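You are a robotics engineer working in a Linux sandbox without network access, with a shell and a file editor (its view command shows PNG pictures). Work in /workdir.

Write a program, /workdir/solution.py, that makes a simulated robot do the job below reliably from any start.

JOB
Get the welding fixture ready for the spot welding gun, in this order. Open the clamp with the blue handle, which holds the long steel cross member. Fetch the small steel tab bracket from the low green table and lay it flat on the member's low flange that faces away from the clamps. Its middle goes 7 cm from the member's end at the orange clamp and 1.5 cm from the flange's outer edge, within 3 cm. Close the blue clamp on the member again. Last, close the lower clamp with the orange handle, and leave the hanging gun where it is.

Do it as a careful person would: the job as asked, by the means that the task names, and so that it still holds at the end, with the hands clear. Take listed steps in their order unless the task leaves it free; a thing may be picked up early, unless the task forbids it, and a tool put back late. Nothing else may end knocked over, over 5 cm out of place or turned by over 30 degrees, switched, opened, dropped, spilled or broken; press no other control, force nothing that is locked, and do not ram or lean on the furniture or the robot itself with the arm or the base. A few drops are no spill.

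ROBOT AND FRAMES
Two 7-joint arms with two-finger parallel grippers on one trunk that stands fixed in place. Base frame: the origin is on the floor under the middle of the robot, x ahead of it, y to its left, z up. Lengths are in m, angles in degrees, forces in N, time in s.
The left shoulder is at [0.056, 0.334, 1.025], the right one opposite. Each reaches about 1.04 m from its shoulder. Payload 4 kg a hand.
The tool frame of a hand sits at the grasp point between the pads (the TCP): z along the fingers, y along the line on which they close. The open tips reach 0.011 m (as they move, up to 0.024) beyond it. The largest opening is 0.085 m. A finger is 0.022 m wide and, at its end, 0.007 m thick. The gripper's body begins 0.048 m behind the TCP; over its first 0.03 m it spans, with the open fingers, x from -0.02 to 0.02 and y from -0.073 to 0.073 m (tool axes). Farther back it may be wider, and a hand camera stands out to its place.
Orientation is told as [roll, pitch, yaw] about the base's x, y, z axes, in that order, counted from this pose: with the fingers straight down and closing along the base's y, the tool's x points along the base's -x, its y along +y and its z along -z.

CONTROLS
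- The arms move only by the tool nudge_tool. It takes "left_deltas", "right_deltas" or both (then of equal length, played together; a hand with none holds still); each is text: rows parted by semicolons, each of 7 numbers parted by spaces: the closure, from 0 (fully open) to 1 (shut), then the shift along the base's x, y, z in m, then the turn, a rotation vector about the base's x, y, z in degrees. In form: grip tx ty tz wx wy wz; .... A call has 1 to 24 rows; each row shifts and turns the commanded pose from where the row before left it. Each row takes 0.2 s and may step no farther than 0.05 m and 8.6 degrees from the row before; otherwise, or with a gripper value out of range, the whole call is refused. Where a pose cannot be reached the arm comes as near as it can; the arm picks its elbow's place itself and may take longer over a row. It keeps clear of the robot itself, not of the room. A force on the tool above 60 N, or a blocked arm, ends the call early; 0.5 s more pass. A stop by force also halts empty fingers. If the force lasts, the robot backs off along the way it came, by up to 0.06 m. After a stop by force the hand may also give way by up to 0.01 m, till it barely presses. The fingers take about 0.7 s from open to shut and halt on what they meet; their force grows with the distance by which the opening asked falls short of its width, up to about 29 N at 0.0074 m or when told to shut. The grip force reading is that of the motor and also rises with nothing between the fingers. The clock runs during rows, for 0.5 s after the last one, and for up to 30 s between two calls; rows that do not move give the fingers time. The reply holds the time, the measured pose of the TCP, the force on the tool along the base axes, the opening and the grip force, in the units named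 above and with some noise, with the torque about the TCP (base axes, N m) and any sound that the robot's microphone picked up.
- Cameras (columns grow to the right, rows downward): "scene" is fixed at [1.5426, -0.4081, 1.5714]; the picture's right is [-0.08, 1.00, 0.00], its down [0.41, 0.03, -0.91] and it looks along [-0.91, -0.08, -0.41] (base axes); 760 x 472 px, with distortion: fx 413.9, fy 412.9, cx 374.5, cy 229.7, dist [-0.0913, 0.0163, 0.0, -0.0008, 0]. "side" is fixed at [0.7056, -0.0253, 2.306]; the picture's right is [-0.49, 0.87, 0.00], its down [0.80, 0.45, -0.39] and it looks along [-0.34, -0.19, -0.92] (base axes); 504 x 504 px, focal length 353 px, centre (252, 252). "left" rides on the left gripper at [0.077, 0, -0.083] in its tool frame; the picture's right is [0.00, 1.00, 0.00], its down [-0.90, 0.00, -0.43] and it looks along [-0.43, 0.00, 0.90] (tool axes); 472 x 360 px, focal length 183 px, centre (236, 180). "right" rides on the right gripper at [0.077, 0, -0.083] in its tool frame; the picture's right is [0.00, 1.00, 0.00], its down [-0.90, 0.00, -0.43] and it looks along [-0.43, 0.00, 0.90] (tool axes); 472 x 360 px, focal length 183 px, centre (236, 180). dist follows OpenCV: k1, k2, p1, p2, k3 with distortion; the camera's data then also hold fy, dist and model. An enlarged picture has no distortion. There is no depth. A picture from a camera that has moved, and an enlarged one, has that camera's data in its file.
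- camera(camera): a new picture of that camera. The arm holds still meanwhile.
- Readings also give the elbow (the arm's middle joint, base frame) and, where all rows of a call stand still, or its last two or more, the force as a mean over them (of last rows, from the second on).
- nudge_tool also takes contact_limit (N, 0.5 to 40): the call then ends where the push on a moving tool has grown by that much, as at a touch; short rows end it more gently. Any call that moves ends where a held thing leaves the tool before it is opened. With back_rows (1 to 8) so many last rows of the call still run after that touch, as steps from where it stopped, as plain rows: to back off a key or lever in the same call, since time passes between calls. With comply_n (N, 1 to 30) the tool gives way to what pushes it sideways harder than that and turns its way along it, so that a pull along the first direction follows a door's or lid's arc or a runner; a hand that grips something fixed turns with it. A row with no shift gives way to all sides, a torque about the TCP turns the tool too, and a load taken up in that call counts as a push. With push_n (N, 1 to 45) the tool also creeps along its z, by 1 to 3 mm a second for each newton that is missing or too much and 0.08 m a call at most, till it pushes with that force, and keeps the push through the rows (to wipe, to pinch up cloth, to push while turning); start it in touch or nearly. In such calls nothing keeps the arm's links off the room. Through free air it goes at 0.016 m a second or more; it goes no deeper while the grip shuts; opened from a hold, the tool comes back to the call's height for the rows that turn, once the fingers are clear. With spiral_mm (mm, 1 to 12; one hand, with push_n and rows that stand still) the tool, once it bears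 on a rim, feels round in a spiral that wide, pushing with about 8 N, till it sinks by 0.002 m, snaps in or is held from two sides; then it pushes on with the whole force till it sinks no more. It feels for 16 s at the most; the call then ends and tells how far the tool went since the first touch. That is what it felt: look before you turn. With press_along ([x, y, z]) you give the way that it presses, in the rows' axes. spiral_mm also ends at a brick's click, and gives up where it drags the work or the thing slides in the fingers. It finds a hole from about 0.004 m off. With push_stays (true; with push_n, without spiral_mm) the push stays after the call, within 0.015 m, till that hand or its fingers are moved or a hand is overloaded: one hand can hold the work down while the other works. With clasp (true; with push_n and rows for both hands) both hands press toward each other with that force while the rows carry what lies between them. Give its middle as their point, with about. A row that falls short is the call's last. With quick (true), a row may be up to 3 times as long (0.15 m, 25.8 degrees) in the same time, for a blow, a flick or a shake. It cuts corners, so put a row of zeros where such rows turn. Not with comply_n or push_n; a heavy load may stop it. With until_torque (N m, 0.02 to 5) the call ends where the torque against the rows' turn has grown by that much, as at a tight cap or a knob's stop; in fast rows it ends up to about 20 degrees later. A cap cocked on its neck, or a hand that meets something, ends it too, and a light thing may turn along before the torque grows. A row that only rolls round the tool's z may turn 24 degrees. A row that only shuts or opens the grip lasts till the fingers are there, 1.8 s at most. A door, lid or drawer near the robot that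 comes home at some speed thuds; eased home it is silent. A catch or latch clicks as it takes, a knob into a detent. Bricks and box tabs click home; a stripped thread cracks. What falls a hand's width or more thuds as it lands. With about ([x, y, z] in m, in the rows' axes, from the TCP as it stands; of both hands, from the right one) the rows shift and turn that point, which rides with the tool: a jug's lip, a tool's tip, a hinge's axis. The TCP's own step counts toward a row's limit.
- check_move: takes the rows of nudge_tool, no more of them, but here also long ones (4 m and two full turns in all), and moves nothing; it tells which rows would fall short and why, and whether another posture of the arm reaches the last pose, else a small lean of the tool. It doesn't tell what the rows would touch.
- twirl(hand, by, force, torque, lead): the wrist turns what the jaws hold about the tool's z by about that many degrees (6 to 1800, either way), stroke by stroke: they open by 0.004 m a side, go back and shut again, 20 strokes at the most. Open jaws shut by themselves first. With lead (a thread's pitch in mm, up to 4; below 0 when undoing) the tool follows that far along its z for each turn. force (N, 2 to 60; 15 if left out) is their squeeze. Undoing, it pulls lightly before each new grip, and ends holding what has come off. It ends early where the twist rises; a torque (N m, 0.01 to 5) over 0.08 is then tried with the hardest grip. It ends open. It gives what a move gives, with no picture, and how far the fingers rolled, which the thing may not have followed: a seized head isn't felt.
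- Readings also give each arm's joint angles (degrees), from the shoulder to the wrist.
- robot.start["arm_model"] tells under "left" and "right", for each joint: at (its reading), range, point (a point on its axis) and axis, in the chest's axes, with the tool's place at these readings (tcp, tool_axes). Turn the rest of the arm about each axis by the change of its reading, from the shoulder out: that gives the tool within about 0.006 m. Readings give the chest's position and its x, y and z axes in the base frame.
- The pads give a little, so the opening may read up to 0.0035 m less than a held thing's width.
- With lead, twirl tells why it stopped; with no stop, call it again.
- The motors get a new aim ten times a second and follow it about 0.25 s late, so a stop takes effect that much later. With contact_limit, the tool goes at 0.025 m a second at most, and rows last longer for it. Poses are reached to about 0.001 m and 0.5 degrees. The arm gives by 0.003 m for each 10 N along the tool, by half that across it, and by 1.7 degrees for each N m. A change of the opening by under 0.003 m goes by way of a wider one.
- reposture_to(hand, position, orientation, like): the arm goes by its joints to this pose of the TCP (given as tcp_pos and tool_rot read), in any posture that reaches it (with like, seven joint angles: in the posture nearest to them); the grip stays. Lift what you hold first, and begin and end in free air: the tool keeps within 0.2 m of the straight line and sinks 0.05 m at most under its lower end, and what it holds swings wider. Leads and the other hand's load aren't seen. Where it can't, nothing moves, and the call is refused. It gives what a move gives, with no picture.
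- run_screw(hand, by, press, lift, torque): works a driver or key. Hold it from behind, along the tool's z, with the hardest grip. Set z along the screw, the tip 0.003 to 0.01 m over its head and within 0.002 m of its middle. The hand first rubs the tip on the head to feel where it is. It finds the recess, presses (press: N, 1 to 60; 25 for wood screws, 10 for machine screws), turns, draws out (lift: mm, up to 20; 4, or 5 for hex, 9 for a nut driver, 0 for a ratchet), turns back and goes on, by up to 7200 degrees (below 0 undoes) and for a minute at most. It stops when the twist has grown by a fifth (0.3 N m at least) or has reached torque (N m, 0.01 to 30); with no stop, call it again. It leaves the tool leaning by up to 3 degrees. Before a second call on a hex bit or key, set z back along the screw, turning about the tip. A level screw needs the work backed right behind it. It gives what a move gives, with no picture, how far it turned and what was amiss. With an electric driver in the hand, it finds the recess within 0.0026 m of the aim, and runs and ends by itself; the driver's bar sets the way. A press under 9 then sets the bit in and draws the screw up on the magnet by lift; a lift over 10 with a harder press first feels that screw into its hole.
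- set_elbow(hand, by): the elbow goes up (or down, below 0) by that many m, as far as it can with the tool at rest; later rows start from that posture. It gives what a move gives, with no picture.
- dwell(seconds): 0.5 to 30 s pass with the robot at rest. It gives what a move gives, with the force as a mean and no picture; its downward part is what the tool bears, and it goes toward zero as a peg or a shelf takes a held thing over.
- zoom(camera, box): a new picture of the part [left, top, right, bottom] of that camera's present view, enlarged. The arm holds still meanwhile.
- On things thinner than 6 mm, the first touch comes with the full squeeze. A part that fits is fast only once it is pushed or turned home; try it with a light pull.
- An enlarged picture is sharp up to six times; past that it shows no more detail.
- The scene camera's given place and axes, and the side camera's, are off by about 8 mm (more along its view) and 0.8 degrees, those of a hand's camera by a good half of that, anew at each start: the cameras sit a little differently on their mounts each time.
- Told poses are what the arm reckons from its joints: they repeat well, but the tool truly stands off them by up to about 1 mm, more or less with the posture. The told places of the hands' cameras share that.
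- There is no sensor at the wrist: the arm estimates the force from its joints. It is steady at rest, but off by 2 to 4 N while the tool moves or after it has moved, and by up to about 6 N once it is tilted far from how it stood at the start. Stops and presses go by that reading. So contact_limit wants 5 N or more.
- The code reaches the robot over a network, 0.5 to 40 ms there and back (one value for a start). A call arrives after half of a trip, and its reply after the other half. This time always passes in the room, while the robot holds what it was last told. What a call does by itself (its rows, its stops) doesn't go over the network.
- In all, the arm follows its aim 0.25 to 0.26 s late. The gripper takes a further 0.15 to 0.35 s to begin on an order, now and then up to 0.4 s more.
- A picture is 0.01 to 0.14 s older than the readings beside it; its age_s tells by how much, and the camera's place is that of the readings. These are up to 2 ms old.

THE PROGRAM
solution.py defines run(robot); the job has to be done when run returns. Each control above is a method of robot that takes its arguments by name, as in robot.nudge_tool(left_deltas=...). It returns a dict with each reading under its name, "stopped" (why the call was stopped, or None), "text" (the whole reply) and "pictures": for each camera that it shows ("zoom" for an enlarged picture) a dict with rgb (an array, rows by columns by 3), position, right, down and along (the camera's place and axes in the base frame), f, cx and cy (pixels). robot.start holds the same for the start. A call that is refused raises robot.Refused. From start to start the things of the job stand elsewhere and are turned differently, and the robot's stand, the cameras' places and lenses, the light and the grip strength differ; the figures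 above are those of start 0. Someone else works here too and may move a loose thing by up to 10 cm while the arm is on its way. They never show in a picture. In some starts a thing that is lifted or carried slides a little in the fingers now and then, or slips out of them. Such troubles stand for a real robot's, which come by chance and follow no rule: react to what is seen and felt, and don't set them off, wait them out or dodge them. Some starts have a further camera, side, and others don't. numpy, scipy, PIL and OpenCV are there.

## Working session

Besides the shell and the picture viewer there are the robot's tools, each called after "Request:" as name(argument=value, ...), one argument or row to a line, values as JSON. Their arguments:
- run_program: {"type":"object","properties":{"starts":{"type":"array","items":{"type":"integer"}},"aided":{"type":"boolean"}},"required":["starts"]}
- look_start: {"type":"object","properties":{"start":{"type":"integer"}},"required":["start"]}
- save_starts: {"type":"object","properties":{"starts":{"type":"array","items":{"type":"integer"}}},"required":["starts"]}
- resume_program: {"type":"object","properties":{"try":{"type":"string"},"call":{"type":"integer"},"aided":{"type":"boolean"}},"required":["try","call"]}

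Start 0 reads:
t: 0.0
left_tcp_pos: [0.2783, 0.5601, 0.9832]
left_tool_rot: [0.0, 0.0, 0.0]
left_force: [0.0, 0.0, 0.0]
left_wrist_torque: [0.0, 0.0, 0.0]
left_grip_width: 0.0853
left_grasp_force: 0.1
left_joint angles: [-44.7, 5.6, 2.3, 113.1, -0.2, 61.3, -133.0]
left_elbow: [0.085, 0.3631, 1.444]
right_tcp_pos: [0.1739, -0.6547, 1.1295]
right_tool_rot: [0.0, -0.1, 0.0]
right_force: [0.0, 0.0, 0.0]
right_wrist_torque: [0.0, 0.0, 0.0]
right_grip_width: 0.0853
right_grasp_force: 0.2
right_joint angles: [-40.9, 3.7, 32.8, 87.9, -2.1, 89.0, -106.3]
right_elbow: [0.0791, -0.3549, 1.4439]
chest position: [0.0002, 0.0001, 1.0248]
chest axes: [[1.0, 0.0, 0.0], [0.0, 1.0, 0.0], [0.0, 0.0, 1.0]]
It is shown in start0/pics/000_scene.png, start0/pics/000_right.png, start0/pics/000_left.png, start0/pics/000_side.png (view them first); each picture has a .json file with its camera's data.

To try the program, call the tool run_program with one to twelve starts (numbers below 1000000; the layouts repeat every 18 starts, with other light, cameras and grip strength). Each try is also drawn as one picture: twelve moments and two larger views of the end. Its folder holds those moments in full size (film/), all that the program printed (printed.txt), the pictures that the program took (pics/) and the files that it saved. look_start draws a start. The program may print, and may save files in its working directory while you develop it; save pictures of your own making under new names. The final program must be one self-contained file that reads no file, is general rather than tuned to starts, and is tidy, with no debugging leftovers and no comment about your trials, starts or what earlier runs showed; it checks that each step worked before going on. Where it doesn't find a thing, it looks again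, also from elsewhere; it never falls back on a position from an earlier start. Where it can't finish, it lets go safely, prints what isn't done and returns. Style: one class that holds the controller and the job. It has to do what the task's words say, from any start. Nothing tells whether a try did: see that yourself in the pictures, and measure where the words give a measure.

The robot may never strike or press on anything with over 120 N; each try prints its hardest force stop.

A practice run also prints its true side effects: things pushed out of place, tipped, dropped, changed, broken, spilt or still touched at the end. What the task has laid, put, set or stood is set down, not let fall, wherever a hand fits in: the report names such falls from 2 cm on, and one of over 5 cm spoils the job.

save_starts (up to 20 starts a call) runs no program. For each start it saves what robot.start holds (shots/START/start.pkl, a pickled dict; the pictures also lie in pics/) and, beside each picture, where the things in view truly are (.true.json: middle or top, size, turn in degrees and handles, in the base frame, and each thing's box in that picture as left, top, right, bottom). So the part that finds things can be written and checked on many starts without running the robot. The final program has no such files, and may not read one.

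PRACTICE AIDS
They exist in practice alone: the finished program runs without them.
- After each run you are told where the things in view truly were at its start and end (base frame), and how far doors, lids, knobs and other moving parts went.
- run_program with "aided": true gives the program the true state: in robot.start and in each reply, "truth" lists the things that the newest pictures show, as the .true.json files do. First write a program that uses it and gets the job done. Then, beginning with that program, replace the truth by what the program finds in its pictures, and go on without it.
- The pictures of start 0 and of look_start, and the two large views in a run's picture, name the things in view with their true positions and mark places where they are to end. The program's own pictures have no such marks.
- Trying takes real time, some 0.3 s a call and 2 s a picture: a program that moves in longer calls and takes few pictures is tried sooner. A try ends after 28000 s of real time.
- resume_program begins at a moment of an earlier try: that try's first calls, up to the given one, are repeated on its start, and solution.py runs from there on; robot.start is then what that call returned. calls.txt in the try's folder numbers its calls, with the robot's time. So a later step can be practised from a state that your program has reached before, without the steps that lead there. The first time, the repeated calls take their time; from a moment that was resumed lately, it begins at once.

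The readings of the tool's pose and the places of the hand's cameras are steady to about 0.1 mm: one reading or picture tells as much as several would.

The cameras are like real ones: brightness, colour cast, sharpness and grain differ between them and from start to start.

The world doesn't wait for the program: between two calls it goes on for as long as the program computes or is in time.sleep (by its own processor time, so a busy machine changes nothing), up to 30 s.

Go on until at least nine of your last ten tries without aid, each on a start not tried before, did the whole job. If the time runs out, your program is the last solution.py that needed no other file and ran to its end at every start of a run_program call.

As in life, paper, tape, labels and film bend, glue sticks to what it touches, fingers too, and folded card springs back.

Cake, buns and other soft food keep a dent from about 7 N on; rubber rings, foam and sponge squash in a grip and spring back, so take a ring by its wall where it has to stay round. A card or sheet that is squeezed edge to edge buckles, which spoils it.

```bash
cd /workdir; ls -laR . | head -50; for f in start0/pics/*.json; do echo $f; cat $f; echo; done; nproc; free -g; python3 -c "import cv2, scipy, numpy; print(cv2.__version__, scipy.__version__, numpy.__version__)"; pip list 2>/dev/null
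```

```text
.:
total 16
drwxr-xr-x  4 agent agent 4096 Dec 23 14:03 .
drwxr-xr-x 22 root  root  4096 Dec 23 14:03 ..
drwxr-xr-x  2 agent agent 4096 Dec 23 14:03 pics
drwxr-xr-x  3 agent agent 4096 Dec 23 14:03 start0

./pics:
total 8
drwxr-xr-x 2 agent agent 4096 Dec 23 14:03 .
drwxr-xr-x 4 agent agent 4096 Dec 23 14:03 ..

./start0:
total 12
drwxr-xr-x 3 agent agent 4096 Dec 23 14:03 .
drwxr-xr-x 4 agent agent 4096 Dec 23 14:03 ..
drwxr-xr-x 2 agent agent 4096 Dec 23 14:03 pics

./start0/pics:
total 1424
drwxr-xr-x 2 agent agent   4096 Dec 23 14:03 .
drwxr-xr-x 3 agent agent   4096 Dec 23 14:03 ..
-rw-r--r-- 1 agent agent    196 Jan  1  1970 000_left.json
-rw-r--r-- 1 agent agent 229403 Jan  1  1970 000_left.png
-rw-r--r-- 1 agent agent    192 Jan  1  1970 000_right.json
-rw-r--r-- 1 agent agent 242614 Jan  1  1970 000_right.png
-rw-r--r-- 1 agent agent    274 Jan  1  1970 000_scene.json
-rw-r--r-- 1 agent agent 543521 Jan  1  1970 000_scene.png
-rw-r--r-- 1 agent agent    198 Jan  1  1970 000_side.json
-rw-r--r-- 1 agent agent 405673 Jan  1  1970 000_side.png
start0/pics/000_left.json
{"position": [0.2001, 0.5607, 1.0668], "right": [-0.0019, 1.0, -0.0008], "down": [0.9027, 0.0021, 0.4301], "along": [0.4301, 0.0001, -0.9027], "f": 182.9, "cx": 236.0, "cy": 180.0, "age_s": 0.044}
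start0/pics/000_right.json
{"position": [0.0965, -0.6557, 1.212], "right": [-0.0016, 1.0, -0.0007], "down": [0.9021, 0.0018, 0.4315], "along": [0.4315, 0.0, -0.9021], "f": 182.9, "cx": 236.0, "cy": 180.0, "age_s": 0.04}
start0/pics/000_scene.json
{"position": [1.5426, -0.4081, 1.5714], "right": [-0.0826, 0.9966, 0.0], "down": [0.4065, 0.0337, -0.913], "along": [-0.9099, -0.0754, -0.4079], "f": 413.9, "cx": 374.5, "cy": 229.7, "fy": 412.9, "dist": [-0.0913, 0.0163, 0.0, -0.0008, 0], "model": "radial", "age_s": 0.079}
start0/pics/000_side.json
{"position": [0.7056, -0.0253, 2.306], "right": [-0.4934, 0.8698, 0.0], "down": [0.8011, 0.4545, -0.3893], "along": [-0.3386, -0.1921, -0.9211], "f": 353.0, "cx": 252.0, "cy": 252.0, "age_s": 0.077}
2
               total        used        free      shared  buff/cache   available
Mem:               3           0           3           0           0           3
Swap:              0           0           0
4.12.0 1.16.1 2.3.5
```

View /workdir/start0/pics/000_scene.png

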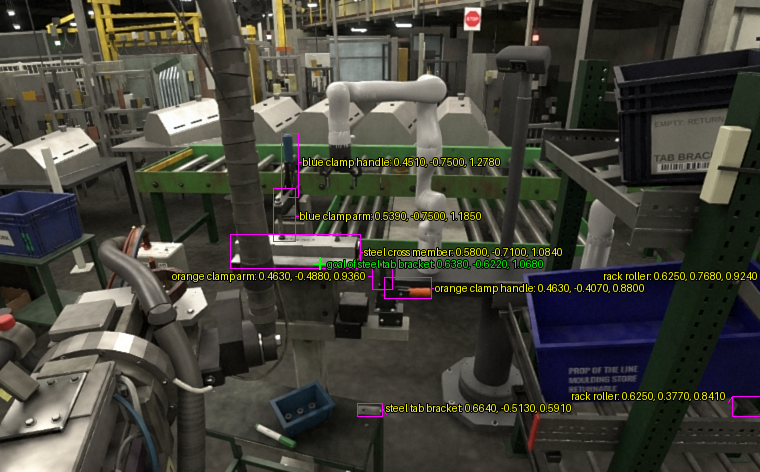

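View /workdir/start0/pics/000_side.png

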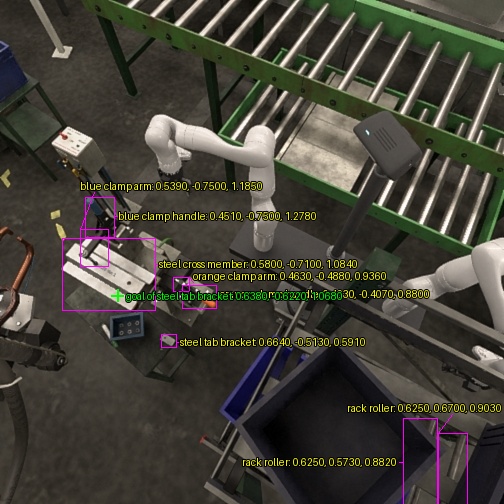

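View /workdir/start0/pics/000_left.png

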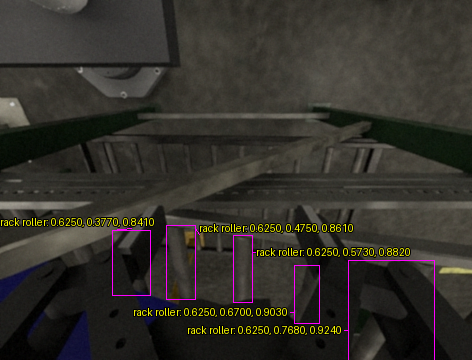

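View /workdir/start0/pics/000_right.png

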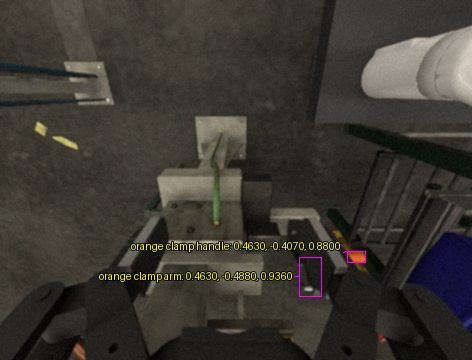

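Request:
save_starts(
  starts=[0,1,2,3,4,5,6,7,8,9,10,11,12,13,14,15,16,17],
)

```text
shots/0: start.pkl, pics/000_scene.true.json, pics/000_right.true.json, pics/000_left.true.json, pics/000_side.true.json
shots/1: start.pkl, pics/000_scene.true.json, pics/000_right.true.json, pics/000_left.true.json, pics/000_side.true.json
shots/2: start.pkl, pics/000_scene.true.json, pics/000_right.true.json, pics/000_left.true.json, pics/000_side.true.json
shots/3: start.pkl, pics/000_scene.true.json, pics/000_right.true.json, pics/000_left.true.json, pics/000_side.true.json
shots/4: start.pkl, pics/000_scene.true.json, pics/000_right.true.json, pics/000_left.true.json, pics/000_side.true.json
shots/5: start.pkl, pics/000_scene.true.json, pics/000_right.true.json, pics/000_left.true.json, pics/000_side.true.json
shots/6: start.pkl, pics/000_scene.true.json, pics/000_right.true.json, pics/000_left.true.json, pics/000_side.true.json
shots/7: start.pkl, pics/000_scene.true.json, pics/000_right.true.json, pics/000_left.true.json, pics/000_side.true.json
shots/8: start.pkl, pics/000_scene.true.json, pics/000_right.true.json, pics/000_left.true.json, pics/000_side.true.json
shots/9: start.pkl, pics/000_scene.true.json, pics/000_right.true.json, pics/000_left.true.json, pics/000_side.true.json
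shots/10: start.pkl, pics/000_scene.true.json, pics/000_right.true.json, pics/000_left.true.json, pics/000_side.true.json
shots/11: start.pkl, pics/000_scene.true.json, pics/000_right.true.json, pics/000_left.true.json, pics/000_side.true.json
shots/12: start.pkl, pics/000_scene.true.json, pics/000_right.true.json, pics/000_left.true.json, pics/000_side.true.json
shots/13: start.pkl, pics/000_scene.true.json, pics/000_right.true.json, pics/000_left.true.json, pics/000_side.true.json
shots/14: start.pkl, pics/000_scene.true.json, pics/000_right.true.json, pics/000_left.true.json, pics/000_side.true.json
shots/15: start.pkl, pics/000_scene.true.json, pics/000_right.true.json, pics/000_left.true.json, pics/000_side.true.json
shots/16: start.pkl, pics/000_scene.true.json, pics/000_right.true.json, pics/000_left.true.json, pics/000_side.true.json
shots/17: start.pkl, pics/000_scene.true.json, pics/000_right.true.json, pics/000_left.true.json, pics/000_side.true.json
```

```bash
cd /workdir; ls shots/0 shots/0/pics; cat shots/0/pics/000_scene.true.json; python3 -c "
import pickle
s=pickle.load(open('shots/0/start.pkl','rb'))
for k,v in s.items():
    if k=='pictures':
        for c,p in v.items(): print(c,{a:(b if a!='rgb' else b.shape) for a,b in p.items()})
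    else: print(k,repr(v))
"
```

```text
shots/0:
pics
start.pkl

shots/0/pics:
000_left.json
000_left.png
000_left.true.json
000_right.json
000_right.png
000_right.true.json
000_scene.json
000_scene.png
000_scene.true.json
000_side.json
000_side.png
000_side.true.json
{"time_s": 0.0, "things": [{"name": "blue clamp handle", "centre": [0.451, -0.75, 1.278], "handles": [[0.45, -0.75, 1.321]], "moves": "turns", "axis": [0.0, -1.0, 0.0], "pivot": [0.45, -0.75, 1.19], "now": -0.0, "shut_open": [0.0, 88.0], "box": [281, 133, 298, 197]}, {"name": "steel tab bracket", "centre": [0.664, -0.513, 0.591], "size": [0.07, 0.032, 0.022], "yaw": 90.0, "tilt": 0, "foot_top_z": [0.58, 0.602], "box": [357, 403, 382, 416]}, {"name": "weld spot on the fixture's member", "top": [0.638, -0.622, 1.068], "size": [0.08, 0.038], "yaw": 90.0}, {"name": "orange clamp handle", "centre": [0.463, -0.407, 0.88], "handles": [[0.463, -0.372, 0.88]], "moves": "turns", "axis": [-1.0, 0.0, 0.0], "pivot": [0.463, -0.485, 0.876], "now": 88.0, "shut_open": [0.0, 88.0], "box": [384, 277, 431, 298]}, {"name": "rack roller", "centre": [0.625, 0.573, 0.882], "moves": "turns", "axis": [-1.0, 0.0, 0.0], "pivot": [0.625, 0.573, 0.882], "now": 0.0, "shut_open": [0.0, 360.0]}, {"name": "rack roller", "centre": [0.625, 0.67, 0.903], "moves": "turns", "axis": [-1.0, 0.0, 0.0], "pivot": [0.625, 0.67, 0.903], "now": 0.0, "shut_open": [0.0, 360.0]}, {"name": "rack roller", "centre": [0.625, 0.475, 0.861], "moves": "turns", "axis": [-1.0, 0.0, 0.0], "pivot": [0.625, 0.475, 0.861], "now": -2.0, "shut_open": [0.0, 360.0]}, {"name": "blue clamp arm", "centre": [0.539, -0.75, 1.185], "moves": "turns", "axis": [0.0, -1.0, 0.0], "pivot": [0.45, -0.75, 1.19], "now": -0.2, "shut_open": [-3.0, 91.0], "box": [273, 188, 295, 241]}, {"name":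 "orange clamp arm", "centre": [0.463, -0.488, 0.936], "moves": "turns", "axis": [-1.0, 0.0, 0.0], "pivot": [0.463, -0.485, 0.876], "now": 88.0, "shut_open": [-3.0, 91.0], "box": [372, 263, 392, 289]}, {"name": "rack roller", "centre": [0.625, 0.768, 0.924], "moves": "turns", "axis": [-1.0, 0.0, 0.0], "pivot": [0.625, 0.768, 0.924], "now": 0.0, "shut_open": [0.0, 360.0], "box": [769, 272, 775, 278]}, {"name": "steel cross member", "centre": [0.58, -0.71, 1.084], "size": [0.32, 0.15, 0.038], "yaw": 90.0, "tilt": 0, "foot_top_z": [1.065, 1.102], "box": [230, 234, 360, 268]}, {"name": "rack roller", "centre": [0.625, 0.377, 0.841], "moves": "turns", "axis": [-1.0, 0.0, 0.0], "pivot": [0.625, 0.377, 0.841], "now": -1.9, "shut_open": [0.0, 360.0], "box": [732, 396, 761, 416]}]}stopped None
text 't: 0.0\nleft_tcp_pos: [0.2783, 0.5601, 0.9832]\nleft_tool_rot: [0.0, 0.0, 0.0]\nleft_force: [0.0, 0.0, 0.0]\nleft_wrist_torque: [0.0, 0.0, 0.0]\nleft_grip_width: 0.0853\nleft_grasp_force: 0.1\nleft_joint angles: [-44.7, 5.6, 2.3, 113.1, -0.2, 61.3, -133.0]\nleft_elbow: [0.085, 0.3631, 1.444]\nright_tcp_pos: [0.1739, -0.6547, 1.1295]\nright_tool_rot: [0.0, -0.1, 0.0]\nright_force: [0.0, 0.0, 0.0]\nright_wrist_torque: [0.0, 0.0, 0.0]\nright_grip_width: 0.0853\nright_grasp_force: 0.2\nright_joint angles: [-40.9, 3.7, 32.8, 87.9, -2.1, 89.0, -106.3]\nright_elbow: [0.0791, -0.3549, 1.4439]\nchest position: [0.0002, 0.0001, 1.0248]\nchest axes: [[1.0, 0.0, 0.0], [0.0, 1.0, 0.0], [0.0, 0.0, 1.0]]'
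t 0.0
left_tcp_pos [0.2783, 0.5601, 0.9832]
left_tool_rot [0.0, 0.0, 0.0]
left_force [0.0, 0.0, 0.0]
left_wrist_torque [0.0, 0.0, 0.0]
left_grip_width 0.0853
left_grasp_force 0.1
left_joint angles [-44.7, 5.6, 2.3, 113.1, -0.2, 61.3, -133.0]
left_elbow [0.085, 0.3631, 1.444]
right_tcp_pos [0.1739, -0.6547, 1.1295]
right_tool_rot [0.0, -0.1, 0.0]
right_force [0.0, 0.0, 0.0]
right_wrist_torque [0.0, 0.0, 0.0]
right_grip_width 0.0853
right_grasp_force 0.2
right_joint angles [-40.9, 3.7, 32.8, 87.9, -2.1, 89.0, -106.3]
right_elbow [0.0791, -0.3549, 1.4439]
chest position [0.0002, 0.0001, 1.0248]
chest axes [[1.0, 0.0, 0.0], [0.0, 1.0, 0.0], [0.0, 0.0, 1.0]]
scene {'position': array([ 1.5426, -0.4081,  1.5714]), 'right': array([-0.0826,  0.9966,  0.    ]), 'down': array([ 0.4065,  0.0337, -0.913 ]), 'along': array([-0.9099, -0.0754, -0.4079]), 'f': 413.9, 'cx': 374.5, 'cy': 229.7, 'fy': 412.9, 'dist': array([-0.0913,  0.0163,  0.    , -0.0008,  0.    ]), 'model': 'radial', 'age_s': 0.079, 'rgb': (472, 760, 3)}
right {'position': array([ 0.0965, -0.6557,  1.212 ]), 'right': array([-1.6e-03,  1.0e+00, -7.0e-04]), 'down': array([0.9021, 0.0018, 0.4315]), 'along': array([ 0.4315,  0.    , -0.9021]), 'f': 182.9, 'cx': 236.0, 'cy': 180.0, 'age_s': 0.04, 'rgb': (360, 472, 3)}
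left {'position': array([0.2001, 0.5607, 1.0668]), 'right': array([-1.9e-03,  1.0e+00, -8.0e-04]), 'down': array([0.9027, 0.0021, 0.4301]), 'along': array([ 4.301e-01,  1.000e-04, -9.027e-01]), 'f': 182.9, 'cx': 236.0, 'cy': 180.0, 'age_s': 0.044, 'rgb': (360, 472, 3)}
side {'position': array([ 0.7056, -0.0253,  2.306 ]), 'right': array([-0.4934,  0.8698,  0.    ]), 'down': array([ 0.8011,  0.4545, -0.3893]), 'along': array([-0.3386, -0.1921, -0.9211]), 'f': 353.0, 'cx': 252.0, 'cy': 252.0, 'age_s': 0.077, 'rgb': (504, 504, 3)}
arm_model {'left': {'at': [-44.65, 5.56, 2.27, 113.11, -0.2, 61.33, -133.04], 'range': [[-175.0, 175.0], [-126.0, 126.0], [-175.0, 175.0], [2.0, 145.0], [-175.0, 175.0], [-117.0, 117.0], [-175.0, 175.0]], 'point': [[0.06, 0.33, -0.1284], [0.0562, 0.3338, 0.0], [0.0662, 0.3527, 0.2094], [0.0854, 0.3626, 0.4188], [0.2147, 0.4921, 0.3188], [0.2782, 0.56, 0.2679], [0.2782, 0.56, 0.1005]], 'axis': [[0.0, 0.0, -1.0], [-0.7028, 0.7114, 0.0], [0.0689, 0.068, 0.9953], [-0.7303, 0.6831, 0.0038], [0.5981, 0.642, -0.4797], [-0.7314, 0.6819, 0.0007], [-0.0005, 0.0005, -1.0]], 'slides': [False, False, False, False, False, False, False], 'tcp': [0.2781, 0.56, -0.0416], 'tool_axes': [[-1.0, -0.0009, 0.0005], [-0.0009, 1.0, 0.0005], [-0.0005, 0.0005, -1.0]]}, 'right': {'at': [-40.9, 3.72, 32.83, 87.85, -2.07, 89.01, -106.27], 'range': [[-175.0, 175.0], [-126.0, 126.0], [-175.0, 175.0], [2.0, 145.0], [-175.0, 175.0], [-117.0, 117.0], [-175.0, 175.0]], 'point': [[0.06, -0.33, -0.1284], [0.0565, -0.3341, 0.0], [0.0626, -0.3478, 0.2099], [0.0791, -0.355, 0.4196], [0.1436, -0.5532, 0.4159], [0.1735, -0.6548, 0.414], [0.1738, -0.6548, 0.2466]], 'axis': [[0.0, 0.0, 1.0], [0.6548, 0.7558, 0.0], [-0.0491, 0.0425, -0.9979], [0.9591, 0.2808, -0.0352], [-0.2804, 0.9597, 0.0171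], [0.9599, 0.2804, 0.001], [-0.001, -0.0001, 1.0]], 'slides': [False, False, False, False, False, False, False], 'tcp': [0.174, -0.6548, 0.1045], 'tool_axes': [[-1.0, -0.0003, -0.001], [-0.0003, 1.0, 0.0001], [0.001, 0.0001, -1.0]]}}
```

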